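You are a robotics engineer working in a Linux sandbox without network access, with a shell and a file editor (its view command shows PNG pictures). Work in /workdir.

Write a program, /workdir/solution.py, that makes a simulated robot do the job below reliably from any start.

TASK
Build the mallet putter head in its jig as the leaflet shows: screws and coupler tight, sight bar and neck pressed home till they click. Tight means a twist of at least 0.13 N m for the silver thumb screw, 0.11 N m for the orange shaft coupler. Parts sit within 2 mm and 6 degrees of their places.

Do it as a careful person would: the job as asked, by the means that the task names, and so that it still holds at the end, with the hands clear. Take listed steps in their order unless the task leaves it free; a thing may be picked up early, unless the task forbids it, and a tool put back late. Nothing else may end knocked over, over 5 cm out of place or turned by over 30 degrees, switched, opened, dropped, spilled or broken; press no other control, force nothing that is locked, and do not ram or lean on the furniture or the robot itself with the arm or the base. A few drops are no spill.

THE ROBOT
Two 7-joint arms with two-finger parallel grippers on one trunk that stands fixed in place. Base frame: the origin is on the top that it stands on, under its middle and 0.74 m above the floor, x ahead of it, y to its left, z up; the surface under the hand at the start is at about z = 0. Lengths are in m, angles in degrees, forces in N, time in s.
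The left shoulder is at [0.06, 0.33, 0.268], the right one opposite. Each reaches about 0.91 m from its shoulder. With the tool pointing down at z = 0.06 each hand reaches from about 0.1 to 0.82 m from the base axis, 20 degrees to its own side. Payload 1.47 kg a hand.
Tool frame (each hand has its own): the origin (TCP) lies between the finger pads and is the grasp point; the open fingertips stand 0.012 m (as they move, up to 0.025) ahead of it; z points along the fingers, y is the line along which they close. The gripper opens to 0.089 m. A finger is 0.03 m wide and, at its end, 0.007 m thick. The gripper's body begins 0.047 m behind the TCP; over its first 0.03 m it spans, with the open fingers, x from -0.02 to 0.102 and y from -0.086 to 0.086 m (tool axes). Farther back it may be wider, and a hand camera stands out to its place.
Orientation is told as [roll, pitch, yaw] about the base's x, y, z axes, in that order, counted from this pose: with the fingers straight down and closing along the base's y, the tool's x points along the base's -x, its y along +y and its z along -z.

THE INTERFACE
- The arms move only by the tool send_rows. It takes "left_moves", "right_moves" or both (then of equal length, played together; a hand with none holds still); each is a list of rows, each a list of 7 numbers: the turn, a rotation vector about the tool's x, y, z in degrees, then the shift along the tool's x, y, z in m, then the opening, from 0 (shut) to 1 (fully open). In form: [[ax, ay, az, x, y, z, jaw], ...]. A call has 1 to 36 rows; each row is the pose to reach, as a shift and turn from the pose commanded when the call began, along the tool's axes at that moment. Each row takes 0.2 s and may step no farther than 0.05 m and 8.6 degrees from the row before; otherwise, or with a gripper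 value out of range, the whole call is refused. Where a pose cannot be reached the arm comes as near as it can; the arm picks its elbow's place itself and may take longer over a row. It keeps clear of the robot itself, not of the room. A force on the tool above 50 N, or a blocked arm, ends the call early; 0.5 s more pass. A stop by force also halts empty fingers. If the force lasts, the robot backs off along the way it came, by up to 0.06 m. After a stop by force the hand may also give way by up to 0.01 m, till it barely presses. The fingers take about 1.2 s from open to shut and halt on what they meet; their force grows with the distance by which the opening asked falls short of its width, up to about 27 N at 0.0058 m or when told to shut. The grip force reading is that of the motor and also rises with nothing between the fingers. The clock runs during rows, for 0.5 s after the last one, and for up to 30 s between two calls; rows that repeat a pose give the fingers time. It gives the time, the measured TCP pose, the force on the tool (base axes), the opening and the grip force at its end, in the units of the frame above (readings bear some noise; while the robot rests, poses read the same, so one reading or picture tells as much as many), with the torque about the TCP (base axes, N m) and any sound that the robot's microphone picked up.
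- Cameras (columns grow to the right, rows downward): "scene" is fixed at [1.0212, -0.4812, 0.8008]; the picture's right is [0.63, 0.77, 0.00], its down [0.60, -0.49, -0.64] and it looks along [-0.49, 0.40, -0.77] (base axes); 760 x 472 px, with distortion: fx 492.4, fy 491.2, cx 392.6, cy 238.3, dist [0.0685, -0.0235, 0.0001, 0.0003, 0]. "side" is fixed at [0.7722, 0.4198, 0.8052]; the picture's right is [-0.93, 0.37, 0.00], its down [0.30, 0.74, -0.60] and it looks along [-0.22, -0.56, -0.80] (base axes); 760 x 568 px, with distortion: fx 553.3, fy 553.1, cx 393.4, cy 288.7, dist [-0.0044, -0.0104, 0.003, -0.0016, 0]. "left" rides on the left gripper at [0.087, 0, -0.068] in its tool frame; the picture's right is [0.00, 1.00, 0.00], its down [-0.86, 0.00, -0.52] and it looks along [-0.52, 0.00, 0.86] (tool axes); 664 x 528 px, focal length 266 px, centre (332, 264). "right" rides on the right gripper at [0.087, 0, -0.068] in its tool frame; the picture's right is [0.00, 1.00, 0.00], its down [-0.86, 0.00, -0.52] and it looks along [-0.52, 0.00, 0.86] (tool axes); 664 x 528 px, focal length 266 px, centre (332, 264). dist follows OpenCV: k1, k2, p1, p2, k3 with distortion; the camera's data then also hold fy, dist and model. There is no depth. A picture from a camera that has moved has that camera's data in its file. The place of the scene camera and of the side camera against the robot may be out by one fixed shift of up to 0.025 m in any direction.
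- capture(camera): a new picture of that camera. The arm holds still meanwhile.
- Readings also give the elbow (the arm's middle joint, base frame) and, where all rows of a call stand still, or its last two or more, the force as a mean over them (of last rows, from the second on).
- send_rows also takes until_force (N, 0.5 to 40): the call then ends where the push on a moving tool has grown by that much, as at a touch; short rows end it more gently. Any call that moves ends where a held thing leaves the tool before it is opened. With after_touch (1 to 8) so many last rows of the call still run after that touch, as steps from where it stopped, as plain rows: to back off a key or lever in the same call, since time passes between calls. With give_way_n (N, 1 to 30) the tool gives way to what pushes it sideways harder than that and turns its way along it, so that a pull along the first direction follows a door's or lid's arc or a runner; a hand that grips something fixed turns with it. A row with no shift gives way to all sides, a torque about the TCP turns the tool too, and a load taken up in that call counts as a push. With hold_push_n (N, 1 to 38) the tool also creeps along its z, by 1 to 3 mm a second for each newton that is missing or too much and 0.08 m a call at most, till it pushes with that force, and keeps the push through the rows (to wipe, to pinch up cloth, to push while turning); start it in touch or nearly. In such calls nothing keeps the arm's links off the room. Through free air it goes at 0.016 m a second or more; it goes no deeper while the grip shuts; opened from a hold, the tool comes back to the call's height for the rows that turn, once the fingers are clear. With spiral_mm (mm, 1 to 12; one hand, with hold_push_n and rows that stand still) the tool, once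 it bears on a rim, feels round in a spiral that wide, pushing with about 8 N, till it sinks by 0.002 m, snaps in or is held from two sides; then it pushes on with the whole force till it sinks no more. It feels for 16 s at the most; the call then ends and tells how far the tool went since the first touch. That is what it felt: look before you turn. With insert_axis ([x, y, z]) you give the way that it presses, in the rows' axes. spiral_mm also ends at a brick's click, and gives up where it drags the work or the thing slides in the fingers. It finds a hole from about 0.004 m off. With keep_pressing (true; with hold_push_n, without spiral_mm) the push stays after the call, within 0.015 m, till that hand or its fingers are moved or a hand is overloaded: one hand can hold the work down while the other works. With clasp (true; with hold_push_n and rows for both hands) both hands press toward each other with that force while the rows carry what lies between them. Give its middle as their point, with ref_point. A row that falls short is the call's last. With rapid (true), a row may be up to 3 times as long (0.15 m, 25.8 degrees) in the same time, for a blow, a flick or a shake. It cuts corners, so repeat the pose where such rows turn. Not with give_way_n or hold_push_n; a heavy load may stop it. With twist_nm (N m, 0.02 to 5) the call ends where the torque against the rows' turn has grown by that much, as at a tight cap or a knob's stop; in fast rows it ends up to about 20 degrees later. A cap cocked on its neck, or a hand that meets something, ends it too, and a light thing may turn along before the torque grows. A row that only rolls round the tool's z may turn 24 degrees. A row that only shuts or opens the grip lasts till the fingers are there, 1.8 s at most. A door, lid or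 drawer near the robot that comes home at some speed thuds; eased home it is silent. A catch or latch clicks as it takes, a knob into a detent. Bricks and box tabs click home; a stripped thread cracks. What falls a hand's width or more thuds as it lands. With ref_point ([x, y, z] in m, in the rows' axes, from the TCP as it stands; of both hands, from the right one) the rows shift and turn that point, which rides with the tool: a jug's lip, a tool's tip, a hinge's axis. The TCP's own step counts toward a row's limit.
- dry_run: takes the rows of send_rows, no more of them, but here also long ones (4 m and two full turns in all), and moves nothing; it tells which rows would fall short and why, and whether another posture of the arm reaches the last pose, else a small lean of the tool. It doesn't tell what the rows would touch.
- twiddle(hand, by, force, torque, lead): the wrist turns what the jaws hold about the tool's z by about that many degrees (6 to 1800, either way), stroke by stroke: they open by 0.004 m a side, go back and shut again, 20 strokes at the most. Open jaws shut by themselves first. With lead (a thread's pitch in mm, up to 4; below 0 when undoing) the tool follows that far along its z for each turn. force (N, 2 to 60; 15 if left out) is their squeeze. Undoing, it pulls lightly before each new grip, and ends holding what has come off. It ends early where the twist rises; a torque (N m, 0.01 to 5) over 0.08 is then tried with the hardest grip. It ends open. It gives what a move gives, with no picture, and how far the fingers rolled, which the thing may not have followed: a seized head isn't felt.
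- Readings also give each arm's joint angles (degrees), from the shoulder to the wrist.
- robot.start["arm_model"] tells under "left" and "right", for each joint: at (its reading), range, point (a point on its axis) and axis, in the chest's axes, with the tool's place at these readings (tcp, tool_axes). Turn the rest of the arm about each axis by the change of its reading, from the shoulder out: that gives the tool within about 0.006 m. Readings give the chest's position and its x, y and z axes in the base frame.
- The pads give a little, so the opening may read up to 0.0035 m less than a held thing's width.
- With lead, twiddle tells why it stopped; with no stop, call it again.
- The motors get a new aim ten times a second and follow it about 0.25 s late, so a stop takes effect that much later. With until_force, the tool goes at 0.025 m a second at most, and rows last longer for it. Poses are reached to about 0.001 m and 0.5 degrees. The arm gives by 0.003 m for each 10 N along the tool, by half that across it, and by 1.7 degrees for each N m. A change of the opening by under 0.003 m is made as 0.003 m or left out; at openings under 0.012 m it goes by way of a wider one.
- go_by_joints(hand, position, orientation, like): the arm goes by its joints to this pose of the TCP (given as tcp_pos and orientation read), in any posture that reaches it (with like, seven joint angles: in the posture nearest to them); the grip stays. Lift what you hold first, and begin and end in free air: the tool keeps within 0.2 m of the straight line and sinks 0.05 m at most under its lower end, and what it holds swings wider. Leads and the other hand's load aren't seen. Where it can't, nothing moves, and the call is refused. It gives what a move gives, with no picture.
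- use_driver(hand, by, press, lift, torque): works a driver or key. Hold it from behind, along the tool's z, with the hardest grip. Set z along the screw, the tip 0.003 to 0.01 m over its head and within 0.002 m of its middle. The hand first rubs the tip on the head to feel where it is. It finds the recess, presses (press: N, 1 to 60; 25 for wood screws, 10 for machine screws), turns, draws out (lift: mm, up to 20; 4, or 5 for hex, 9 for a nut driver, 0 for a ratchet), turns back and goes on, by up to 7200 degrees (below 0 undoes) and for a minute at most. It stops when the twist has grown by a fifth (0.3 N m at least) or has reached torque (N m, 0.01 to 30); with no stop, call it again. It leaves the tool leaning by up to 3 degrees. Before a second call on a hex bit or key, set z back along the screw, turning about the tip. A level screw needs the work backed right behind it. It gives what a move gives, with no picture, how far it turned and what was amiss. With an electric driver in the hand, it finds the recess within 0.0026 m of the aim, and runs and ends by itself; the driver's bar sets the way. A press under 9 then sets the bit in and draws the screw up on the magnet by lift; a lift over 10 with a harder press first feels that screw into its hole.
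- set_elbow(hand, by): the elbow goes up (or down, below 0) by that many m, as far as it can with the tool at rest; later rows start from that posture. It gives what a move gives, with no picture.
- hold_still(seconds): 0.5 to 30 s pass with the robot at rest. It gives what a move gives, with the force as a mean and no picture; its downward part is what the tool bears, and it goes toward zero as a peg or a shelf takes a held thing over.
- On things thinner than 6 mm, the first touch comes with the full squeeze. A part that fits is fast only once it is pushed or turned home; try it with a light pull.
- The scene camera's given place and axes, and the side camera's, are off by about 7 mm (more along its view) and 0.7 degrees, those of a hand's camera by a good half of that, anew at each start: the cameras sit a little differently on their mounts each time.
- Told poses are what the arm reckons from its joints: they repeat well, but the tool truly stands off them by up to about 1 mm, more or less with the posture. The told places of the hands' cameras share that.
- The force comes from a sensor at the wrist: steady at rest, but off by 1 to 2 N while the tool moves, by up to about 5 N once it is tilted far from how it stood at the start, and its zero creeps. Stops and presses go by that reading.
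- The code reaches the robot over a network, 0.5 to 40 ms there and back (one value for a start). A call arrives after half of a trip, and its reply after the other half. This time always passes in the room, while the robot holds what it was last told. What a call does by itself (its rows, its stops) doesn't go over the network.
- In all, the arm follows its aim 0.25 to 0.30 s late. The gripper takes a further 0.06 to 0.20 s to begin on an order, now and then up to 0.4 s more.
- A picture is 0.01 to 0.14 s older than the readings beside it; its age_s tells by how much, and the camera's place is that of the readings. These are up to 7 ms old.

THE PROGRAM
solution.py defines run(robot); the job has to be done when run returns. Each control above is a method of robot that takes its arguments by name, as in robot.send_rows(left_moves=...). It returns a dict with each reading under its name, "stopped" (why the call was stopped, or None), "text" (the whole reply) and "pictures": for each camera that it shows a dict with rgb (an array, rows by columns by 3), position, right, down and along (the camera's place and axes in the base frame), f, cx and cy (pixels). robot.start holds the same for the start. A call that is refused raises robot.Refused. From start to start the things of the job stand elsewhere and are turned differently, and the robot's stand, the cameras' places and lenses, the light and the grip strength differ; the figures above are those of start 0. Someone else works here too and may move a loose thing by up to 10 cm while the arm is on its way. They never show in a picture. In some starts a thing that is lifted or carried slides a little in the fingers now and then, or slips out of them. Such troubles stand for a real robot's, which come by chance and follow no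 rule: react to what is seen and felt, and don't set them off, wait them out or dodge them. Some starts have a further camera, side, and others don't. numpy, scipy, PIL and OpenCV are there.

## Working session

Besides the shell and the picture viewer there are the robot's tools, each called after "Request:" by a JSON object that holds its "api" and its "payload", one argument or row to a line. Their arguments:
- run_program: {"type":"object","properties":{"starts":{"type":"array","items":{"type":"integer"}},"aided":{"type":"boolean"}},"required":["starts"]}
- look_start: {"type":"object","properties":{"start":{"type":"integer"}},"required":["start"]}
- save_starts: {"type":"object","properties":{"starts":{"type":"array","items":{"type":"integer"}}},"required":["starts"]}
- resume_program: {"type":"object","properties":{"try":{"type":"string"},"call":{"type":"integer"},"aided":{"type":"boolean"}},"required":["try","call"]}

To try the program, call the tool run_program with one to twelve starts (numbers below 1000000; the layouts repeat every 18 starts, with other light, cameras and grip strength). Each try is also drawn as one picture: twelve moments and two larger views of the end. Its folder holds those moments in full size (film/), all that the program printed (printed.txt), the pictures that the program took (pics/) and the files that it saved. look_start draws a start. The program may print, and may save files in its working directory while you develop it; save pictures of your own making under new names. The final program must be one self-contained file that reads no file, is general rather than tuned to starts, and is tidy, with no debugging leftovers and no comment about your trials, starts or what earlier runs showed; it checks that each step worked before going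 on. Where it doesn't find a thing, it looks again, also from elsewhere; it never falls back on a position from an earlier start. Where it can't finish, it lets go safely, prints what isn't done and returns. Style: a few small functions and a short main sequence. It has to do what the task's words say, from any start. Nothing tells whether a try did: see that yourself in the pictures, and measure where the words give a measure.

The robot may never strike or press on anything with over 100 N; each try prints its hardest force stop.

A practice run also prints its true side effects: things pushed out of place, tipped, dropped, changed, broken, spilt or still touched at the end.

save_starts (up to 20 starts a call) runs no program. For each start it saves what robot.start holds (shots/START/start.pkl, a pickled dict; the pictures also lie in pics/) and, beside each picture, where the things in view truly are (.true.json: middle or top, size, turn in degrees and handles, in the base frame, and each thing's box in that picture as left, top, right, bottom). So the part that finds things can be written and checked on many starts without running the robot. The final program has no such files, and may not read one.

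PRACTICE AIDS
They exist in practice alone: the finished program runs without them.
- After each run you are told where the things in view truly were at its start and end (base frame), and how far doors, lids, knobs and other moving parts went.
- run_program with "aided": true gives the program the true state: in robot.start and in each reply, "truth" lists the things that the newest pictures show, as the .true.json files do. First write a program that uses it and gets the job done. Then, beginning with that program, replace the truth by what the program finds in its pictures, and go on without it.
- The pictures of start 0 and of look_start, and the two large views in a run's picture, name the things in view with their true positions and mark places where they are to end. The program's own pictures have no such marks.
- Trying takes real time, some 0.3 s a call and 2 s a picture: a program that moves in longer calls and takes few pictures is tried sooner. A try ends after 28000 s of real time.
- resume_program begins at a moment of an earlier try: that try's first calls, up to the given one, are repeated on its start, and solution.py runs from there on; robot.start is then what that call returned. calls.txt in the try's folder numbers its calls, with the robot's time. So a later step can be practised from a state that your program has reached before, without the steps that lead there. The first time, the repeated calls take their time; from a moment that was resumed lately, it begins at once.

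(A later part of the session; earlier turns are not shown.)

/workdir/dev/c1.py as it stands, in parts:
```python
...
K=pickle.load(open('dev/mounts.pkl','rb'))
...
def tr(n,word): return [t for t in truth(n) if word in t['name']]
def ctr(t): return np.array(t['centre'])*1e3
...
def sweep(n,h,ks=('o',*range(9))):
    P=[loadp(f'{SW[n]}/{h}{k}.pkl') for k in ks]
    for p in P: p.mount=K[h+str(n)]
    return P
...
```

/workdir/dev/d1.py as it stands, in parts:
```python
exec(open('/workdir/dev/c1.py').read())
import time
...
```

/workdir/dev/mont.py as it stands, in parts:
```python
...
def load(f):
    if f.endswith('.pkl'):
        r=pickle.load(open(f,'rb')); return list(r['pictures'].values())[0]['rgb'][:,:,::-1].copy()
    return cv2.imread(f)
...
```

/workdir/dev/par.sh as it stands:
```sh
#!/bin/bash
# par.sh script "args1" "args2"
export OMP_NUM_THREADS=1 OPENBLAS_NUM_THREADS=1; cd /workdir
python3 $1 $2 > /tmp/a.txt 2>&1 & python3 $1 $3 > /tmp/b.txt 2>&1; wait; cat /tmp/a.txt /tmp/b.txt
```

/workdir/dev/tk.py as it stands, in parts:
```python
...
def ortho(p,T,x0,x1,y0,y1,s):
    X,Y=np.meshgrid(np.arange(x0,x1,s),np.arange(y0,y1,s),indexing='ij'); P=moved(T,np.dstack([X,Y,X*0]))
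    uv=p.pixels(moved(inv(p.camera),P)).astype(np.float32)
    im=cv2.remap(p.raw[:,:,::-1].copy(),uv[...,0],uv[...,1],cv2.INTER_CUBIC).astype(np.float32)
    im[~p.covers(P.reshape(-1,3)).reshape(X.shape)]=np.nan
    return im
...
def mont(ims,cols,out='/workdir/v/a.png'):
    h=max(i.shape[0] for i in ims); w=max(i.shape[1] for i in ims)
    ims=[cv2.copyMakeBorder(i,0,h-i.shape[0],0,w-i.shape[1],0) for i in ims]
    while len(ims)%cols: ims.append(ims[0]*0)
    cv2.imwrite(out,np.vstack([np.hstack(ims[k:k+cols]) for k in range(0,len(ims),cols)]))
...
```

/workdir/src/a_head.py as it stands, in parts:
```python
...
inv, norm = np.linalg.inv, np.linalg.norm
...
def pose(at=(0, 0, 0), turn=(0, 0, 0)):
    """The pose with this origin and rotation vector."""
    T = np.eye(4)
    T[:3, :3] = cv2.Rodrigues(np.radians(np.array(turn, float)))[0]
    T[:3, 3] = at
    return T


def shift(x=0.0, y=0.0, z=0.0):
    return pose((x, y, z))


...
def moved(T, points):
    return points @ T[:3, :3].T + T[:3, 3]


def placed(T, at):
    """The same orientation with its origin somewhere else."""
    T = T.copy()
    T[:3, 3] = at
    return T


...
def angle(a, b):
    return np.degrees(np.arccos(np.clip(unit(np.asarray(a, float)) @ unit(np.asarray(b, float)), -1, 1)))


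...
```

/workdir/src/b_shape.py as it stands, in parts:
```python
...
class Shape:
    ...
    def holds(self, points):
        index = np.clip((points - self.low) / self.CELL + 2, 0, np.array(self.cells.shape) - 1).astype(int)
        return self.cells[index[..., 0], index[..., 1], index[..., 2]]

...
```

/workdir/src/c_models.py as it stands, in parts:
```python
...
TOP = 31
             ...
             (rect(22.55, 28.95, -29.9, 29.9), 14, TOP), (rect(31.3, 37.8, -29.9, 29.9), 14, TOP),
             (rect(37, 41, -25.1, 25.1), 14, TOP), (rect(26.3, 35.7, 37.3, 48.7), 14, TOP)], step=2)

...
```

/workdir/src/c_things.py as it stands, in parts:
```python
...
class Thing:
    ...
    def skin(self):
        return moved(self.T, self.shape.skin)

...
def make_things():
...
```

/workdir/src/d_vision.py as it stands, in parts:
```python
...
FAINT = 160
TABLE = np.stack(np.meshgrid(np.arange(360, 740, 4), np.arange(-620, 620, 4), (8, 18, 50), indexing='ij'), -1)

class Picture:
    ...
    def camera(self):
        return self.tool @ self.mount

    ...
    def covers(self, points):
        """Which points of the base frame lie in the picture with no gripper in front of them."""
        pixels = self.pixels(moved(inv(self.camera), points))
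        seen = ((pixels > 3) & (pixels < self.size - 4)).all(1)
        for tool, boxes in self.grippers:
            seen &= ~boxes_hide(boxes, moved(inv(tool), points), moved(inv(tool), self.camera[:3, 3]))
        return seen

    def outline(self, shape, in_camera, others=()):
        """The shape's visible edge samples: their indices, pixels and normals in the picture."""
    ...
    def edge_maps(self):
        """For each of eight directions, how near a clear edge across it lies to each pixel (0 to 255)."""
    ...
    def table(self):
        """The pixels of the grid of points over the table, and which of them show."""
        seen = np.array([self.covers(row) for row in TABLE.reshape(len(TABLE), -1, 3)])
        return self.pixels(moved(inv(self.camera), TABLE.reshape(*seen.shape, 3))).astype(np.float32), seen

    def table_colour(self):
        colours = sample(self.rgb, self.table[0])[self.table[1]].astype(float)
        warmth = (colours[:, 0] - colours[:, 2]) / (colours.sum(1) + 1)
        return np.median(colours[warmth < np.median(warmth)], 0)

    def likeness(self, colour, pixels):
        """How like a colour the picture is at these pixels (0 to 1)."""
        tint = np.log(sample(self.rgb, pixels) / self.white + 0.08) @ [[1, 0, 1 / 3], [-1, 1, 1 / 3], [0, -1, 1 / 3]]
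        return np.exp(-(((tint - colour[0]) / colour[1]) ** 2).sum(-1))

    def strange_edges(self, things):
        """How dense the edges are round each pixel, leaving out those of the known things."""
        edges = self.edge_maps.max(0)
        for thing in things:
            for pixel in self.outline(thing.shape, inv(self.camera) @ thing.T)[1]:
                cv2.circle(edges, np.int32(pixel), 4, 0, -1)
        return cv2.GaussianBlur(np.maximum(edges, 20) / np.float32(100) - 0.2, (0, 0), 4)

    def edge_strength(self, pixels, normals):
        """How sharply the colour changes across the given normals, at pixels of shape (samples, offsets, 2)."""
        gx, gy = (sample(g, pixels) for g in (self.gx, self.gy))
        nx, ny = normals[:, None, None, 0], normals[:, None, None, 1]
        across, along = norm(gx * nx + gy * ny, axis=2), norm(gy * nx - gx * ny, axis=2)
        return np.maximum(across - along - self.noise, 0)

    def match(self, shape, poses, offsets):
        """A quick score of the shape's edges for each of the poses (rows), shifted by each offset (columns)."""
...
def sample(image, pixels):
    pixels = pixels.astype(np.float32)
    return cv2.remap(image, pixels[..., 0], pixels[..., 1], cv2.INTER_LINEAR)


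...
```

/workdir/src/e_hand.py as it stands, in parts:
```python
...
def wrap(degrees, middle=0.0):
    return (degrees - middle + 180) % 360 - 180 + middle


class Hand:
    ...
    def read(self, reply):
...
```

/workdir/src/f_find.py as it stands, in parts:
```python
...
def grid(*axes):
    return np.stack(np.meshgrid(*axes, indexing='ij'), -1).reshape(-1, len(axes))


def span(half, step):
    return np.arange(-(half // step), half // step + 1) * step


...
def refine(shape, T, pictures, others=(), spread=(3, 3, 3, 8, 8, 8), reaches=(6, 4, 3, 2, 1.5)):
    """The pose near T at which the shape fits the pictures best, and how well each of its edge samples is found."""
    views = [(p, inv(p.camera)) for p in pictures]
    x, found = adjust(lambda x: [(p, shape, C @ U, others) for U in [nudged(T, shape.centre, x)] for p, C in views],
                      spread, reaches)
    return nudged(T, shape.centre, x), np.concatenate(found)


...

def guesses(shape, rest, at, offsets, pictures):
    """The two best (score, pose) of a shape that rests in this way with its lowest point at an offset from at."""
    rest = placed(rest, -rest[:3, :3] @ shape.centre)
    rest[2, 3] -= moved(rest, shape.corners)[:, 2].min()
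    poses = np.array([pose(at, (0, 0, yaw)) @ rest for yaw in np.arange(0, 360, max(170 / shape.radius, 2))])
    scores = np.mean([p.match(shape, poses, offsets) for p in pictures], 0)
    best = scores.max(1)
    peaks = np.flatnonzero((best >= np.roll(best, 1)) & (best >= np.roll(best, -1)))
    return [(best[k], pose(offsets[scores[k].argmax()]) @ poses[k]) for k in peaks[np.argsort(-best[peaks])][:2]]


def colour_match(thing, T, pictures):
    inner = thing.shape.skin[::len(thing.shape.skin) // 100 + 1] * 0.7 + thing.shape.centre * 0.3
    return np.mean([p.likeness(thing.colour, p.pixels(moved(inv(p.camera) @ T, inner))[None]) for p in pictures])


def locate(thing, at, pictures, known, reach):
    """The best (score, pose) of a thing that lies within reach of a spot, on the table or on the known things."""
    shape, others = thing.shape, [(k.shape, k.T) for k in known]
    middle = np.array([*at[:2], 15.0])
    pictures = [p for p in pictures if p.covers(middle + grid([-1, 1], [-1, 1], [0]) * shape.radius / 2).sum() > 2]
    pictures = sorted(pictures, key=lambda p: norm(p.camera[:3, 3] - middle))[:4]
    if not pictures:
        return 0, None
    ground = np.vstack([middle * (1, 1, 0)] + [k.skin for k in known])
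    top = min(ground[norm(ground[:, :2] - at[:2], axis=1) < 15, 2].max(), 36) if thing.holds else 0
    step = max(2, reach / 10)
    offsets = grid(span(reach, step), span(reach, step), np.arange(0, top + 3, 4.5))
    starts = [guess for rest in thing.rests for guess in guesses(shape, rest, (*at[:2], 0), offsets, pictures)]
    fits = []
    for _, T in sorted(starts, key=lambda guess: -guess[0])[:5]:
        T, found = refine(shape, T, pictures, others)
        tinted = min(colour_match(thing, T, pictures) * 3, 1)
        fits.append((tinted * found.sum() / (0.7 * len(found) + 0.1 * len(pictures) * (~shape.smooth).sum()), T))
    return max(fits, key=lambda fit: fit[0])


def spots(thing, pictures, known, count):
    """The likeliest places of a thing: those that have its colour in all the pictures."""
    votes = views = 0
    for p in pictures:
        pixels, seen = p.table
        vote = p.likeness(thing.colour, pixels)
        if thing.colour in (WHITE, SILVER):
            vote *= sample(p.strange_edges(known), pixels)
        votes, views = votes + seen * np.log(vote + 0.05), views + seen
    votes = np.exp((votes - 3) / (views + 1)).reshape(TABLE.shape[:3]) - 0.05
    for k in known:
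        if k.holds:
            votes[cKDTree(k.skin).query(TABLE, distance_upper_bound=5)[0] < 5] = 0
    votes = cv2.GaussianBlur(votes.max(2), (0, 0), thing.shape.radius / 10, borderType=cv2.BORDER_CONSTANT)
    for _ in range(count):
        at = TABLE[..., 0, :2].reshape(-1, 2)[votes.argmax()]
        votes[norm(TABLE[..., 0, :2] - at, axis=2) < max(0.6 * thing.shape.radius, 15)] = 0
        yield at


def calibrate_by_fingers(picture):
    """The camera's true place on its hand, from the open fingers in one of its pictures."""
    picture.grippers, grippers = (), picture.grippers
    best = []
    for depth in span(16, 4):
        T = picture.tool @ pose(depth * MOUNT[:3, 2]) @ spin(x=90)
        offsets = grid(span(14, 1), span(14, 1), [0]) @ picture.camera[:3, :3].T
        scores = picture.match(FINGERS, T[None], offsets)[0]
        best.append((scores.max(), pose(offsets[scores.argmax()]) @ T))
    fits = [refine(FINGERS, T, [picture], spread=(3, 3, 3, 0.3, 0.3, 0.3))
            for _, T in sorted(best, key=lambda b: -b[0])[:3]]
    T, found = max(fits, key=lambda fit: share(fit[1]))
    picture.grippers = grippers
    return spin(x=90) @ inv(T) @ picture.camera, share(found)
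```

```bash
cd /workdir; cat > dev/t.py <<'E'
exec(open('/workdir/dev/c1.py').read())
src=open('src/f_find.py').read(); a=src.index('def spots'); b=src.index('    for _ in range(count)')
exec(src[a:b].replace('def spots','def vmap')+'    return votes\n')
ims=[]
for n,h,names in ((3,'l',('neck','ferrule','bar','screw')),(10,'r',('insert','jig'))):
    P=sweep(n,h); w=P[0].table_colour()
    for p in P: p.white=w
    th=make_things(); th[0].T=K['jig'+h+str(n)]; B=th[2 if h=='l' else 1]; t=tr(n,B.name)[0]; B.T=pose((*ctr(t)[:2],-.5),(0,0,t['yaw']-90))
    import warnings; warnings.simplefilter('ignore')
    ims.append(cv2.resize(np.nan_to_num(np.nanmedian([ortho(p,shift(z=14),360,740,-620,620,2) for p in P],0)).astype(np.uint8),(775,238)))
    for nm in names:
        v=vmap([t for t in th if t.name==nm][0],P[1:],[th[0],B] if nm!='jig' else [],1); im=cv2.resize(cv2.applyColorMap(np.uint8((v/v.max()).clip(0,1)*255),cv2.COLORMAP_JET),(775,238)); cv2.putText(im,f'{nm} {v.max():.2f}',(5,15),0,.5,(255,255,255)); ims.append(im)
mont(ims,2)
E
python3 dev/t.py
```

```text
(no output)
```

View /workdir/v/a.png

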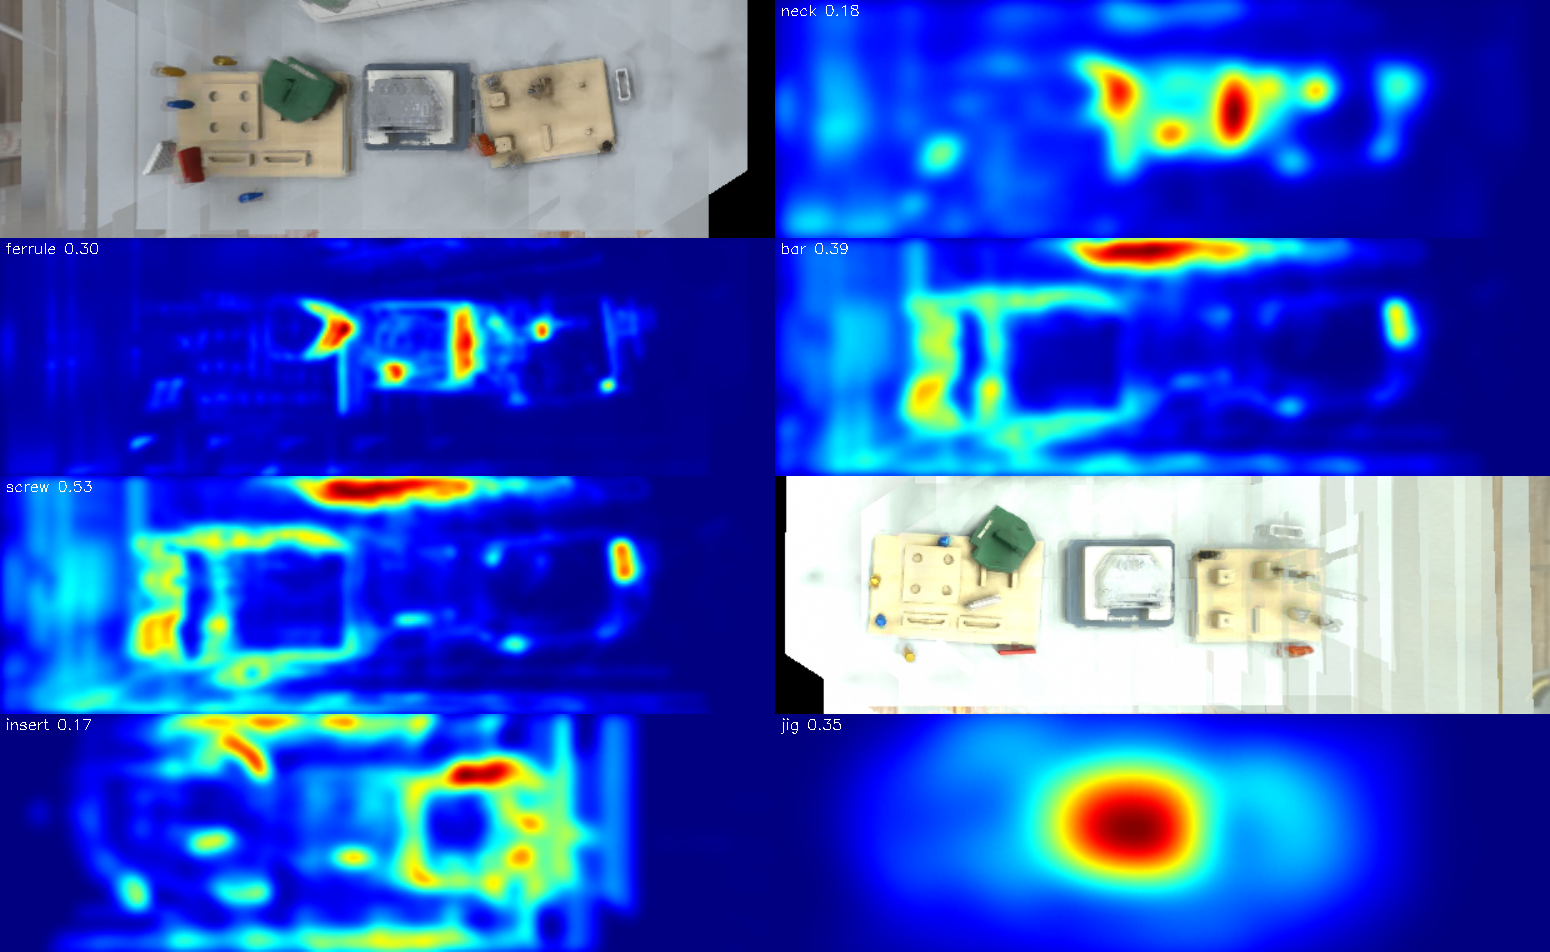

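```bash
cd /workdir; python3 - <<'E'
s=open('src/d_vision.py').read()
a=s.index("    def strange_edges"); b=s.index("    def edge_strength")
s=s[:a]+'''    def explain(self, thing):
        """Takes the edges of a thing that has been found out of the search for the others."""
        _, pixels, normals = self.outline(thing.shape, inv(self.camera) @ thing.T)
        for pixel, normal in zip(np.int32(np.round(pixels)), normals):
            direction = round(np.arctan2(normal[1], normal[0]) * 8 / np.pi)
            for k in range(direction - 2, direction + 3):
                cv2.circle(self.edge_maps[k % 8], pixel, 3, 0, -1)

'''+s[b:]
s=s.replace("""        return self.pixels(moved(inv(self.camera), TABLE.reshape(*seen.shape, 3))).astype(np.float32), seen
""","""        points = moved(inv(self.camera), TABLE.reshape(*seen.shape, 3))
        return self.pixels(points).astype(np.float32), seen & (norm(points, axis=2) < 1.7 * self.camera[2, 3])
""")
open('src/d_vision.py','w').write(s)
s=open('src/f_find.py').read()
a=s.index("def guesses"); b=s.index("def calibrate_by_fingers")
s=s[:a]+'''def guesses(shape, rest, at, offsets, pictures):
    """The two best (score, pose) of a shape that rests in this way with its lowest point at an offset from at."""
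    rest = placed(rest, -rest[:3, :3] @ shape.centre)
    rest[2, 3] -= moved(rest, shape.corners)[:, 2].min()
    poses = np.array([pose(at, (0, 0, yaw)) @ rest for yaw in np.arange(0, 360, max(170 / shape.radius, 2))])
    scores = np.mean([p.match(shape, poses, offsets) for p in pictures], 0)
    best = scores.max(1)
    peaks = np.flatnonzero((best >= np.roll(best, 1)) & (best >= np.roll(best, -1)))
    return [(best[k], pose(offsets[scores[k].argmax()]) @ poses[k]) for k in peaks[np.argsort(-best[peaks])][:2]]


def nearest_views(pictures, at, radius):
    around = np.array([*at[:2], 15.0]) + grid([-1, 1], [-1, 1], [0]) * radius / 2
    pictures = [p for p in pictures if p.covers(around).sum() > 2]
    return sorted(pictures, key=lambda p: norm(p.camera[:3, 3] - around.mean(0)))[:4]


def colour_match(thing, T, pictures):
    inner = thing.shape.skin[::len(thing.shape.skin) // 100 + 1] * 0.7 + thing.shape.centre * 0.3
    likeness = [p.likeness(thing.colour, p.pixels(moved(inv(p.camera) @ T, inner))[None]) for p in pictures]
    return min(2.5 * np.mean(likeness), 1)


def locate(thing, places, pictures, known):
    """The best (score, pose) of a thing that lies near one of the places, on the table or on the known things."""
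    shape, others = thing.shape, [(k.shape, k.T) for k in known]
    ground, reach = np.vstack([np.zeros(3)] + [k.skin for k in known]), max(8, shape.radius / 4)
    starts, fits = [], [(0, None)]
    for at in places:
        views = nearest_views(pictures, at, shape.radius)
        top = ground[norm(ground[:, :2] - at[:2], axis=1) < 15, 2].max(initial=0) if thing.holds else 0
        offsets = grid(span(reach, 2), span(reach, 2), np.arange(0, min(top, 36) + 3, 4.5))
        for rest in thing.rests if len(views) > 1 else ():
            starts += [(score * colour_match(thing, T, views), T, views)
                       for score, T in guesses(shape, rest, (*at[:2], 0), offsets, views)]
    for s0, T, views in sorted(starts, key=lambda start: -start[0])[:8]:
        T, found = refine(shape, T, views, others, reaches=(6, 6, 4, 4, 3, 2, 1.5))
        edges = found.sum() / (0.7 * len(found) + 0.1 * len(views) * (~shape.smooth).sum())
        m = np.mean([p.match(shape, T[None], np.zeros((1, 3))) for p in views])
        fits.append((edges * colour_match(thing, T, views), T))
        LOG.append((s0, edges, colour_match(thing, T, views), m, T))
    return max(fits, key=lambda fit: fit[0])


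LOG = []


def spots(thing, pictures, known):
    """The likeliest places of a thing: those that have its colour, and edges not yet explained, in all pictures."""
    votes = views = 0
    for p in pictures:
        pixels, seen = p.table
        vote = p.likeness(thing.colour, pixels)
        if abs(thing.colour[0][1]) < 0.11:
            vote *= sample(cv2.GaussianBlur(np.maximum(p.edge_maps.max(0), 20), (0, 0), 4), pixels) / 100 - 0.2
        votes, views = votes + seen * np.log(vote + 0.05), views + seen
    votes = np.exp((votes - 3) / (views + 1)).reshape(TABLE.shape[:3]) - 0.05
    for k in known:
        votes[k.shape.holds(moved(inv(k.T), TABLE))] = 0
    votes = cv2.GaussianBlur(votes.max(2), (0, 0), thing.shape.radius / 10, borderType=cv2.BORDER_CONSTANT)
    least = votes.max() / 5
    for _ in range(12 if thing.holds else 2):
        if votes.max() > least:
            at = TABLE[..., 0, :2].reshape(-1, 2)[votes.argmax()]
            votes[norm(TABLE[..., 0, :2] - at, axis=2) < max(0.5 * thing.shape.radius, 15)] = 0
            yield at


'''+s[b:]
open('src/f_find.py','w').write(s)
s=open('src/c_models.py').read()
s=s.replace("14, TOP)], step=2)","14, TOP)], step=2,\n            matched=150)")
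open('src/c_models.py','w').write(s)
E
cat > dev/d1.py <<'E'
exec(open('/workdir/dev/c1.py').read())
import time
WORD={'jig':'mallet head','neck':'gray','blue weight':'blue','gold weight':'gold'}
SIDE={'r':['jig','weight board','crown','blue weight','blue weight','gold weight','gold weight','damper','insert'],'l':['jig','neck board','neck','coupler','ferrule','bar','screw','screw']}
ST=[]
for n in map(int,sys.argv[1:]):
  for h in 'rl':
    t0=time.time(); P=sweep(n,h); w=P[0].table_colour()
    for p in P: p.white=w
    things=make_things(); known=[]; out=[]
    for name in SIDE[h]:
        th=[t for t in things if t.name==name and t.T is None][0]
        PP=P[1:] if th.holds else P; LOG.clear()
        S=list(spots(th,PP,known)); s,th.T=locate(th,S,PP,known); known.append(th)
        for p in P: p.explain(th)
        off=[-3,0,5] if name=='jig' else 0
        def err(T):
            c=moved(T,th.shape.centre)+off; t=min(tr(n,WORD.get(name,name)),key=lambda t:norm(ctr(t)-c)); return t,norm(ctr(t)-c)
        t,e=err(th.T); tl=angle(th.T[:3,2],(0,0,1)); k=np.argmin(norm(np.array(S)-ctr(t)[:2],axis=1))
        dt=abs(tl-t['tilt']); dt=min(dt,abs(180-tl-t['tilt'])) if name.split()[-1] in('weight','ferrule','insert','damper') else dt
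        dy=wrap(np.degrees(np.arctan2(th.T[1,0],th.T[0,0]))+90-t['yaw']) if name in('jig','weight board','neck board','crown','neck') else 0
        f=max([l[1]*l[2] for l in LOG if err(l[4])[1]>25],default=0); ST+=[(name,n,err(l[4])[1],*l[:4]) for l in LOG]
        bad=e>3.9 or dt>9 or abs(dy)>6
        if bad or s<.55 or f>.3 or k>3: out.append(f"{name[:6]} #{k}({norm(S[k]-ctr(t)[:2]):.0f}) {s:.2f}/{f:.2f} {e:.0f}mm {dt:.0f}d"+(' <<<<' if bad else ''))
    print(n,h,f'{time.time()-t0:.0f}s',' | '.join(out),flush=True)
pickle.dump(ST,open(f'/tmp/st{sys.argv[1]}.pkl','wb'))
E
dev/par.sh dev/d1.py "3 4 5 7 9" "10 11 12 14 16 17"
```

```text
/workdir/src/f_find.py:85: RuntimeWarning: invalid value encountered in log
  votes, views = votes + seen * np.log(vote + 0.05), views + seen
Traceback (most recent call last):
  File "/workdir/dev/d1.py", line 15, in <module>
    for p in P: p.explain(th)
                ~~~~~~~~~^^^^
  File "/workdir/src/d_vision.py", line 81, in explain
    _, pixels, normals = self.outline(thing.shape, inv(self.camera) @ thing.T)
                                                   ~~~~~~~~~~~~~~~~~^~~~~~~~~
ValueError: matmul: Input operand 1 does not have enough dimensions (has 0, gufunc core with signature (n?,k),(k,m?)->(n?,m?) requires 1)
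/workdir/src/f_find.py:85: RuntimeWarning: invalid value encountered in log
  votes, views = votes + seen * np.log(vote + 0.05), views + seen
Traceback (most recent call last):
  File "/workdir/dev/d1.py", line 15, in <module>
    for p in P: p.explain(th)
                ~~~~~~~~~^^^^
  File "/workdir/src/d_vision.py", line 81, in explain
    _, pixels, normals = self.outline(thing.shape, inv(self.camera) @ thing.T)
                                                   ~~~~~~~~~~~~~~~~~^~~~~~~~~
ValueError: matmul: Input operand 1 does not have enough dimensions (has 0, gufunc core with signature (n?,k),(k,m?)->(n?,m?) requires 1)
```

```bash
cd /workdir; python3 - <<'E'
s=open('src/f_find.py').read()
s=s.replace("vote *= sample(cv2.GaussianBlur(np.maximum(p.edge_maps.max(0), 20), (0, 0), 4), pixels) / 100 - 0.2","vote *= sample(cv2.GaussianBlur(cv2.subtract(p.edge_maps.max(0), 20), (0, 0), 4), pixels) / 100")
open('src/f_find.py','w').write(s)
E
dev/par.sh dev/d1.py "3 4 5 7 9" "10 11 12 14 16 17"
```

```text
3 r 23s weight #0(16) 0.38/0.18 15mm 0d <<<< | insert #5(334) 0.47/0.47 363mm 79d <<<<
3 l 9s jig #0(14) 0.68/0.35 1mm 0d | screw #10(4) 0.55/0.00 0mm 0d | screw #1(5) 0.54/0.34 0mm 2d
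4 r 25s jig #0(31) 0.47/0.00 3mm 0d | insert #6(262) 0.40/0.40 437mm 5d <<<<
4 l 9s jig #0(21) 0.68/0.31 2mm 0d | neck b #0(20) 0.44/0.00 3mm 2d | screw #0(3) 0.52/0.33 1mm 0d
5 r 22s insert #0(2) 0.76/0.34 2mm 1d
5 l 10s screw #8(4) 0.59/0.28 0mm 0d
7 r 20s 
7 l 9s jig #0(13) 0.75/0.31 1mm 0d | couple #0(5) 0.73/0.00 1mm 36d <<<< | bar #0(3) 0.84/0.40 0mm 1d | screw #0(7) 0.63/0.39 0mm 1d | screw #2(221) 0.39/0.39 466mm 0d <<<<
9 r 24s insert #2(8) 0.62/0.62 426mm 90d <<<<
9 l 9s couple #0(1) 0.71/0.00 1mm 28d <<<< | screw #0(8) 0.52/0.28 1mm 2d
10 r 21s insert #9(192) 0.40/0.40 490mm 89d <<<<
10 l 9s jig #0(10) 0.76/0.30 2mm 0d | neck b #0(4) 0.70/0.31 2mm 0d | ferrul #0(2) 0.82/0.37 1mm 1d
11 r 23s jig #0(15) 0.70/0.34 1mm 0d | insert #4(246) 0.37/0.37 426mm 80d <<<<
11 l 10s ferrul #0(1) 0.60/0.31 1mm 1d | bar #4(8) 0.73/0.00 1mm 1d | screw #6(9) 0.52/0.29 1mm 0d | screw #8(5) 0.48/0.29 1mm 0d
12 r 22s insert #6(320) 0.43/0.43 439mm 14d <<<<
12 l 10s screw #7(4) 0.52/0.00 0mm 0d | screw #3(9) 0.51/0.30 1mm 2d
14 r 27s jig #0(11) 0.74/0.31 1mm 0d | weight #0(28) 0.45/0.35 8mm 0d <<<< | insert #10(320) 0.47/0.47 411mm 12d <<<<
14 l 8s neck #5(2) 0.57/0.22 0mm 1d | ferrul #5(1) 0.65/0.33 1mm 0d | screw #7(4) 0.54/0.32 2mm 4d | screw #5(205) 0.32/0.32 258mm 86d <<<<
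16 r 21s insert #10(9) 0.46/0.46 272mm 81d <<<<
16 l 9s couple #0(1) 0.74/0.00 1mm 34d <<<< | screw #0(3) 0.55/0.26 2mm 1d | screw #2(11) 0.34/0.28 6mm 24d <<<<
17 r 24s insert #1(1) 0.80/0.46 1mm 1d
17 l 10s neck b #0(1) 0.52/0.17 1mm 0d | screw #0(4) 0.42/0.27 1mm 1d | screw #2(142) 0.28/0.28 175mm 33d <<<<
```

```bash
cd /workdir; python3 - <<'E'
s=open('src/f_find.py').read()
a=s.index("def spots"); b=s.index("def calibrate_by_fingers")
s=s[:a]+'''def spots(thing, pictures, known):
    """The likeliest places of a thing: those that have its colour, and edges not yet explained, in all pictures."""
    vivid = norm(thing.colour[0][:2]) > 0.4
    votes = views = 0
    for p in pictures:
        vote = p.likeness(thing.colour, p.rgb)
        if not vivid and thing.colour != WOOD:
            vote *= cv2.GaussianBlur(cv2.subtract(p.edge_maps.max(0), 20), (0, 0), 1.5) / 100
        pixels, seen = p.table
        votes, views = votes + seen * np.log(sample(cv2.GaussianBlur(vote, (0, 0), 4), pixels) + 0.05), views + seen
    votes = np.exp((votes - 3) / (views + 1)).reshape(TABLE.shape[:3]) - 0.05
    for k in known:
        votes[k.shape.holds(moved(inv(k.T), TABLE))] = 0
    votes = cv2.GaussianBlur(votes.max(2), (0, 0), thing.shape.radius / 10, borderType=cv2.BORDER_CONSTANT)
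    least = votes.max() / 6
    for _ in range(3 if vivid else 14):
        if votes.max() > least:
            at = TABLE[..., 0, :2].reshape(-1, 2)[votes.argmax()]
            votes[norm(TABLE[..., 0, :2] - at, axis=2) < 18] = 0
            yield at


'''+s[b:]
s=s.replace("ground, reach = np.vstack([np.zeros(3)] + [k.skin for k in known]), max(8, shape.radius / 4)","ground, reach = np.vstack([np.zeros(3)] + [k.skin for k in known]), 8 if shape.radius < 20 else 12")
s=s.replace("likeness = [p.likeness(thing.colour, p.pixels(moved(inv(p.camera) @ T, inner))[None]) for p in pictures]\n    return min(2.5 * np.mean(likeness), 1)","colours = [sample(p.rgb, p.pixels(moved(inv(p.camera) @ T, inner))[None]) for p in pictures]\n    return min(2.5 * np.mean([p.likeness(thing.colour, c) for p, c in zip(pictures, colours)]), 1)")
open('src/f_find.py','w').write(s)
s=open('src/d_vision.py').read()
a=s.index("    def likeness"); b=s.index("    def explain")
s=s[:a]+'''    def likeness(self, colour, rgb):
        """How like a colour these pixels of the picture are (0 to 1)."""
        mix = np.float32([[1, 0, 1 / 3], [-1, 1, 1 / 3], [0, -1, 1 / 3]])
        off = (np.log(rgb / np.float32(self.white) + 0.08) @ mix - np.float32(colour[0])) / np.float32(colour[1])
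        return np.exp(-np.einsum('ijk,ijk->ij', off, off))

'''+s[b:]
open('src/d_vision.py','w').write(s)
E
cat > dev/d1.py <<'E'
exec(open('/workdir/dev/c1.py').read())
import time
WORD={'jig':'mallet head','neck':'gray','blue weight':'blue','gold weight':'gold'}
ORDER=['jig','weight board','neck board','crown','blue weight','blue weight','gold weight','gold weight','damper','coupler','neck','ferrule','bar','insert','screw','screw']
for n in map(int,sys.argv[1:]):
    t0=time.time(); P=[]
    for h in 'rl':
        Q=sweep(n,h,('o',2,3,4,5,6,7,8)); w=Q[0].table_colour()
        for p in Q: p.white=w; del p.raw
        P+=Q[1:]
    things=make_things(); known=[]; out=[]; tm={}
    for name in ORDER:
        th=[t for t in things if t.name==name and t.T is None][0]; t1=time.time()
        LOG.clear()
        S=list(spots(th,P,known)); t2=time.time(); s,th.T=locate(th,S,P,known); known.append(th); t3=time.time()
        if th.T is None: out.append(name+' NONE <<<<'); known.pop(); th.T=0; continue
        for p in P: p.explain(th)
        tm[name]=np.array([t2-t1,t3-t2,time.time()-t3])
        off=[-3,0,5] if name=='jig' else 0
        def err(T):
            c=moved(T,th.shape.centre)+off; t=min(tr(n,WORD.get(name,name)),key=lambda t:norm(ctr(t)-c)); return t,norm(ctr(t)-c)
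        t,e=err(th.T); tl=angle(th.T[:3,2],(0,0,1)); k=np.argmin(norm(np.array(S)-ctr(t)[:2],axis=1))
        dt=abs(tl-t['tilt']); dt=min(dt,abs(180-tl-t['tilt'])) if name.split()[-1] in('weight','ferrule','insert','damper','coupler') else dt
        dy=wrap(np.degrees(np.arctan2(th.T[1,0],th.T[0,0]))+90-t['yaw']) if name in('jig','weight board','neck board','crown','neck') else 0
        f=max([l[1]*l[2] for l in LOG if err(l[4])[1]>25],default=0)
        bad=e>3.9 or dt>9 or abs(dy)>6
        if bad or s<.55 or f>.35 or k>3: out.append(f"{name[:6]} #{k}({norm(S[k]-ctr(t)[:2]):.0f}) {s:.2f}/{f:.2f} {e:.0f}mm {dt:.0f}d"+(' <<<<' if bad else ''))
    print(n,f'{time.time()-t0:.0f}s',' | '.join(out),flush=True)
    pickle.dump([(t.name,t.T) for t in things],open(f'dev/found{n}.pkl','wb'))
print({k:tuple(v.round(1).tolist()) for k,v in tm.items()})
E
dev/par.sh dev/d1.py "3 4 5 7 9" "10 11 12 14 16 17"
```

```text
3 24s insert #9(2) 0.58/0.51 1mm 0d | screw #10(4) 0.55/0.00 0mm 0d | screw #6(6) 0.54/0.33 0mm 2d
4 22s weight #0(5) 0.60/0.35 2mm 0d | neck b #11(436) 0.23/0.23 505mm 1d <<<< | couple #0(2) 0.37/0.00 7mm 4d <<<< | neck #0(2) 0.38/0.00 10mm 1d <<<< | insert #13(256) 0.31/0.31 432mm 18d <<<< | screw #0(3) 0.50/0.32 1mm 0d
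5 23s neck b #12(428) 0.18/0.18 463mm 3d <<<< | couple #0(8) 0.51/0.32 3mm 9d | screw #1(5) 0.53/0.00 1mm 0d | screw #11(8) 0.36/0.00 10mm 90d <<<<
7 25s neck b #9(4) 0.71/0.23 1mm 0d | bar #0(3) 0.84/0.42 1mm 1d | screw #10(111) 0.37/0.37 421mm 36d <<<<
9 28s weight #6(5) 0.63/0.35 2mm 0d | bar #1(4) 0.69/0.41 1mm 1d | screw #0(8) 0.52/0.33 1mm 2d
{'jig': (1.7, 2.1, 0.1), 'weight board': (0.1, 1.9, 0.1), 'neck board': (0.1, 1.6, 0.1), 'crown': (0.1, 3.2, 0.0), 'blue weight': (0.1, 0.3, 0.0), 'gold weight': (0.1, 0.3, 0.0), 'damper': (0.1, 0.5, 0.0), 'coupler': (0.2, 0.6, 0.0), 'neck': (0.2, 3.6, 0.0), 'ferrule': (0.2, 0.6, 0.0), 'bar': (0.2, 2.5, 0.0), 'insert': (0.2, 2.8, 0.0), 'screw': (0.2, 1.3, 0.0)}
10 23s weight #13(459) 0.23/0.23 514mm 2d <<<< | insert #12(192) 0.51/0.51 230mm 2d <<<< | screw #2(5) 0.45/0.00 1mm 1d
11 26s weight #9(8) 0.60/0.33 1mm 0d | insert #11(217) 0.29/0.29 329mm 14d <<<< | screw #8(9) 0.52/0.00 1mm 0d | screw #8(5) 0.48/0.28 1mm 0d
12 25s insert #10(326) 0.39/0.39 464mm 7d <<<< | screw #2(4) 0.52/0.00 0mm 0d | screw #0(9) 0.51/0.00 1mm 2d
14 24s weight #2(8) 0.63/0.37 1mm 0d | damper #0(2) 0.59/0.00 8mm 7d <<<< | insert #13(333) 0.52/0.52 406mm 16d <<<< | screw #5(4) 0.36/0.36 2mm 4d | screw #4(206) 0.36/0.36 259mm 37d <<<<
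16 25s neck b #9(6) 0.66/0.16 1mm 0d | bar #6(4) 0.63/0.00 1mm 5d | insert #11(9) 0.58/0.32 2mm 2d | screw #0(3) 0.55/0.00 2mm 1d | screw #2(11) 0.34/0.29 6mm 24d <<<<
17 30s weight #7(11) 0.67/0.31 1mm 0d | neck b #0(7) 0.52/0.18 1mm 0d | screw #5(6) 0.45/0.28 1mm 2d | screw #0(79) 0.44/0.44 165mm 28d <<<<
{'jig': (1.8, 2.2, 0.1), 'weight board': (0.1, 2.1, 0.1), 'neck board': (0.1, 1.5, 0.1), 'crown': (0.1, 3.8, 0.0), 'blue weight': (0.1, 0.2, 0.0), 'gold weight': (0.1, 0.3, 0.0), 'damper': (0.1, 0.3, 0.0), 'coupler': (0.2, 0.7, 0.0), 'neck': (0.2, 3.9, 0.0), 'ferrule': (0.2, 0.7, 0.0), 'bar': (0.2, 3.1, 0.0), 'insert': (0.2, 2.7, 0.0), 'screw': (0.2, 1.4, 0.0)}
```

```bash
cd /workdir; cat > dev/d2.py <<'E'
exec(open('/workdir/dev/c1.py').read())
src=open('src/f_find.py').read(); a=src.index('def spots'); b=src.index('    least =')
exec(src[a:b].replace('def spots','def vmap')+'    return votes\n')
GT,C=pickle.load(open('dev/gt.pkl','rb'))
WORD={'neck':'gray','blue weight':'blue','gold weight':'gold'}
def true_things(n,P):
    th=make_things(); th[0].T=K['jigl'+str(n)]
    for B in th[1:3]: t=tr(n,B.name)[0]; B.T=refine(B.shape,pose((*ctr(t)[:2],-.5),(0,0,t['yaw']-90)),nearest_views(P,ctr(t),100))[0]
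    used=set()
    for t in th[3:]:
        ks=[k for k in GT if k[:2]==(n,WORD.get(t.name,t.name)) and k not in used]
        if ks: used.add(ks[0]); t.T=GT[ks[0]][0]
    return [t for t in th if t.T is not None]
def both(n):
    P=[]
    for h in 'rl':
        Q=sweep(n,h,('o',2,3,4,5,6,7,8)); w=Q[0].table_colour()
        for p in Q: p.white=w
        P+=Q[1:]
    return P
E
cat > dev/t.py <<'E'
exec(open('/workdir/dev/d2.py').read())
ims=[]
for n,nm in ((4,'insert'),(10,'insert'),(12,'insert'),(14,'screw'),(7,'screw')):
    P=both(n); th=true_things(n,P); known=[t for t in th if t.name not in(nm,'screw')]
    for t in known:
        for p in P: p.explain(t)
    import warnings; warnings.simplefilter('ignore')
    ims.append(cv2.resize(np.nan_to_num(np.nanmedian([ortho(p,shift(z=14),360,740,-620,620,2) for p in P],0)).astype(np.uint8),(775,238)))
    v=vmap([t for t in th if t.name==nm][0],P,known); im=cv2.resize(cv2.applyColorMap(np.uint8((v/v.max()).clip(0,1)*255),cv2.COLORMAP_JET),(775,238)); cv2.putText(im,f'{n} {nm} {v.max():.2f}',(5,15),0,.5,(255,255,255)); ims.append(im)
    for t in th:
        if t.name==nm: c=t.centre; cv2.circle(im,(int((c[1]+620)/1.6),int((c[0]-360)/1.6)),16,(255,255,255))
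mont(ims,2)
E
python3 dev/t.py
```

```text
(no output)
```

View /workdir/v/a.png

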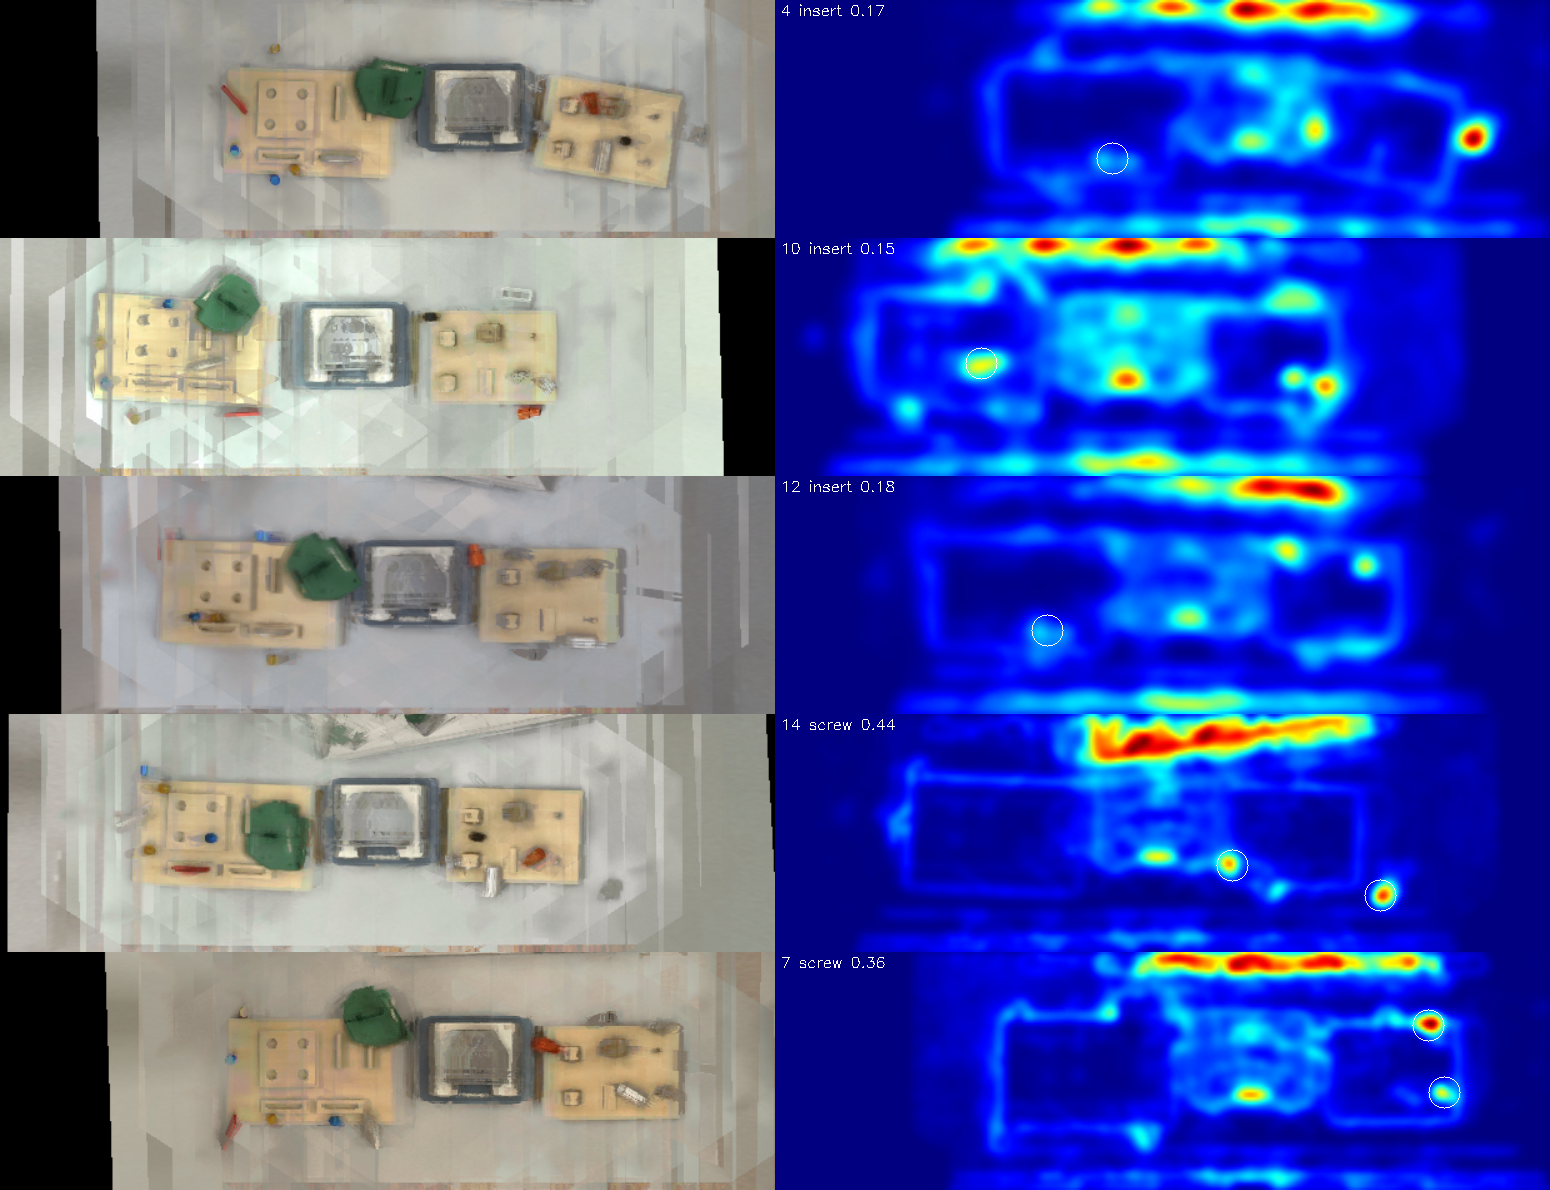

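```bash
cd /workdir; python3 - <<'E'
s=open('src/d_vision.py').read()
s=s.replace("np.arange(360, 740, 4), np.arange(-620, 620, 4), (8, 18, 50)","np.arange(360, 730, 4), np.arange(-620, 620, 4), (7, 16, 24, 50)")
open('src/d_vision.py','w').write(s)
s=open('src/f_find.py').read()
a=s.index("def spots"); b=s.index("def calibrate_by_fingers")
s=s[:a]+'''def spots(thing, pictures, known, board):
    """The likeliest places of a thing: with its colour and unexplained edges in all pictures, and near its board."""
    votes = views = 0
    for p in pictures:
        vote = p.likeness(thing.colour, p.rgb)
        if norm(thing.colour[0][:2]) < 0.2:
            vote *= cv2.GaussianBlur(cv2.subtract(p.edge_maps.max(0), 20), (0, 0), 1.5) / 100
        pixels, seen = p.table
        votes, views = votes + seen * np.log(sample(cv2.GaussianBlur(vote, (0, 0), 3), pixels) + 0.05), views + seen
    votes = np.exp((votes - 3) / (views + 1)).reshape(TABLE.shape[:3]) - 0.05
    for k in known:
        votes[k.shape.holds(moved(inv(k.T), TABLE))] = 0
    votes = cv2.GaussianBlur(votes.max(2), (0, 0), thing.shape.radius / 14, borderType=cv2.BORDER_CONSTANT)
    places = TABLE[:, :, 0]
    if board:
        votes /= 1 + (norm(np.maximum(abs(moved(inv(board.T), places)) - board.shape.high, 0), axis=2) / 60) ** 3
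    while votes.max() > 0.003:
        at = places.reshape(-1, 3)[votes.argmax(), :2]
        votes[norm(places[..., :2] - at, axis=2) < 18] = 0
        yield at


def find(thing, pictures, known, board=None):
    """The best (score, pose) of a thing anywhere in the pictures."""
    places, best = spots(thing, pictures, known, board), (0, None)
    for count in (3, 5, 8, 12, 12):
        if best[0] < 0.6:
            best = max(best, locate(thing, itertools.islice(places, count), pictures, known), key=lambda fit: fit[0])
    return best


'''+s[b:]
s=s.replace("key=lambda start: -start[0])[:8]","key=lambda start: -start[0])[:6]")
open('src/f_find.py','w').write(s)
E
cat > dev/d1.py <<'E'
exec(open('/workdir/dev/c1.py').read())
import time
WORD={'jig':'mallet head','neck':'gray','blue weight':'blue','gold weight':'gold'}
SIDE={'r':['jig','weight board','crown','blue weight','blue weight','gold weight','gold weight','damper','insert'],'l':['jig','neck board','neck','coupler','ferrule','bar','screw','screw']}
for n in map(int,sys.argv[1:]):
  t0=time.time(); out=[]; res=[]
  for h in 'rl':
    P=sweep(n,h,('o',2,3,4,5,6,7,8)); w=P[0].table_colour()
    for p in P: p.white=w
    things=make_things(); known=[]
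    for name in SIDE[h]:
        th=[t for t in things if t.name==name and t.T is None][0]; LOG.clear()
        s,th.T=find(th,P[1:] if th.holds else P,known,known[1] if len(known)>1 else None)
        if th.T is None: out.append(name+' NONE <<<<'); th.T=0; continue
        known.append(th); res.append((name,h,th.T,s))
        for p in P: p.explain(th)
        off=[-3,0,5] if name=='jig' else 0
        def err(T):
            c=moved(T,th.shape.centre)+off; t=min(tr(n,WORD.get(name,name)),key=lambda t:norm(ctr(t)-c)); return t,norm(ctr(t)-c)
        t,e=err(th.T); tl=angle(th.T[:3,2],(0,0,1))
        dt=abs(tl-t['tilt']); dt=min(dt,abs(180-tl-t['tilt'])) if name.split()[-1] in('weight','ferrule','insert','damper','coupler') else dt
        dy=wrap(np.degrees(np.arctan2(th.T[1,0],th.T[0,0]))+90-t['yaw']) if name in('jig','weight board','neck board','crown','neck') else 0
        f=max([l[1]*l[2] for l in LOG if err(l[4])[1]>25],default=0)
        bad=e>3.9 or dt>9 or abs(dy)>6
        if bad or s<.55 or f>.35: out.append(f"{name[:6]} {s:.2f}/{f:.2f} {e:.0f}mm {dt:.0f}d"+(' <<<<' if bad else ''))
  print(n,f'{time.time()-t0:.0f}s',' | '.join(out),flush=True)
  pickle.dump(res,open(f'dev/found{n}.pkl','wb'))
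E
dev/par.sh dev/d1.py "3 4 5 7 9" "10 11 12 14 16 17"
```

```text
3 28s screw 0.54/0.30 0mm 2d
4 46s weight 0.60/0.35 2mm 0d | bar 0.50/0.21 6mm 90d <<<< | screw 0.50/0.33 1mm 1d
5 31s 
7 25s 
9 46s screw 0.52/0.34 1mm 2d
10 25s 
11 55s screw 0.52/0.34 1mm 0d | screw 0.48/0.36 1mm 0d
12 40s screw 0.53/0.28 1mm 2d | screw 0.52/0.28 0mm 0d
14 47s weight 0.63/0.38 1mm 0d | damper 0.55/0.17 5mm 80d <<<< | screw 0.53/0.33 1mm 1d | screw 0.50/0.33 1mm 1d
16 34s screw 0.55/0.00 2mm 1d | screw 0.53/0.33 1mm 1d
17 45s neck b 0.52/0.22 1mm 0d | screw 0.45/0.32 1mm 2d | screw 0.42/0.32 1mm 1d
```

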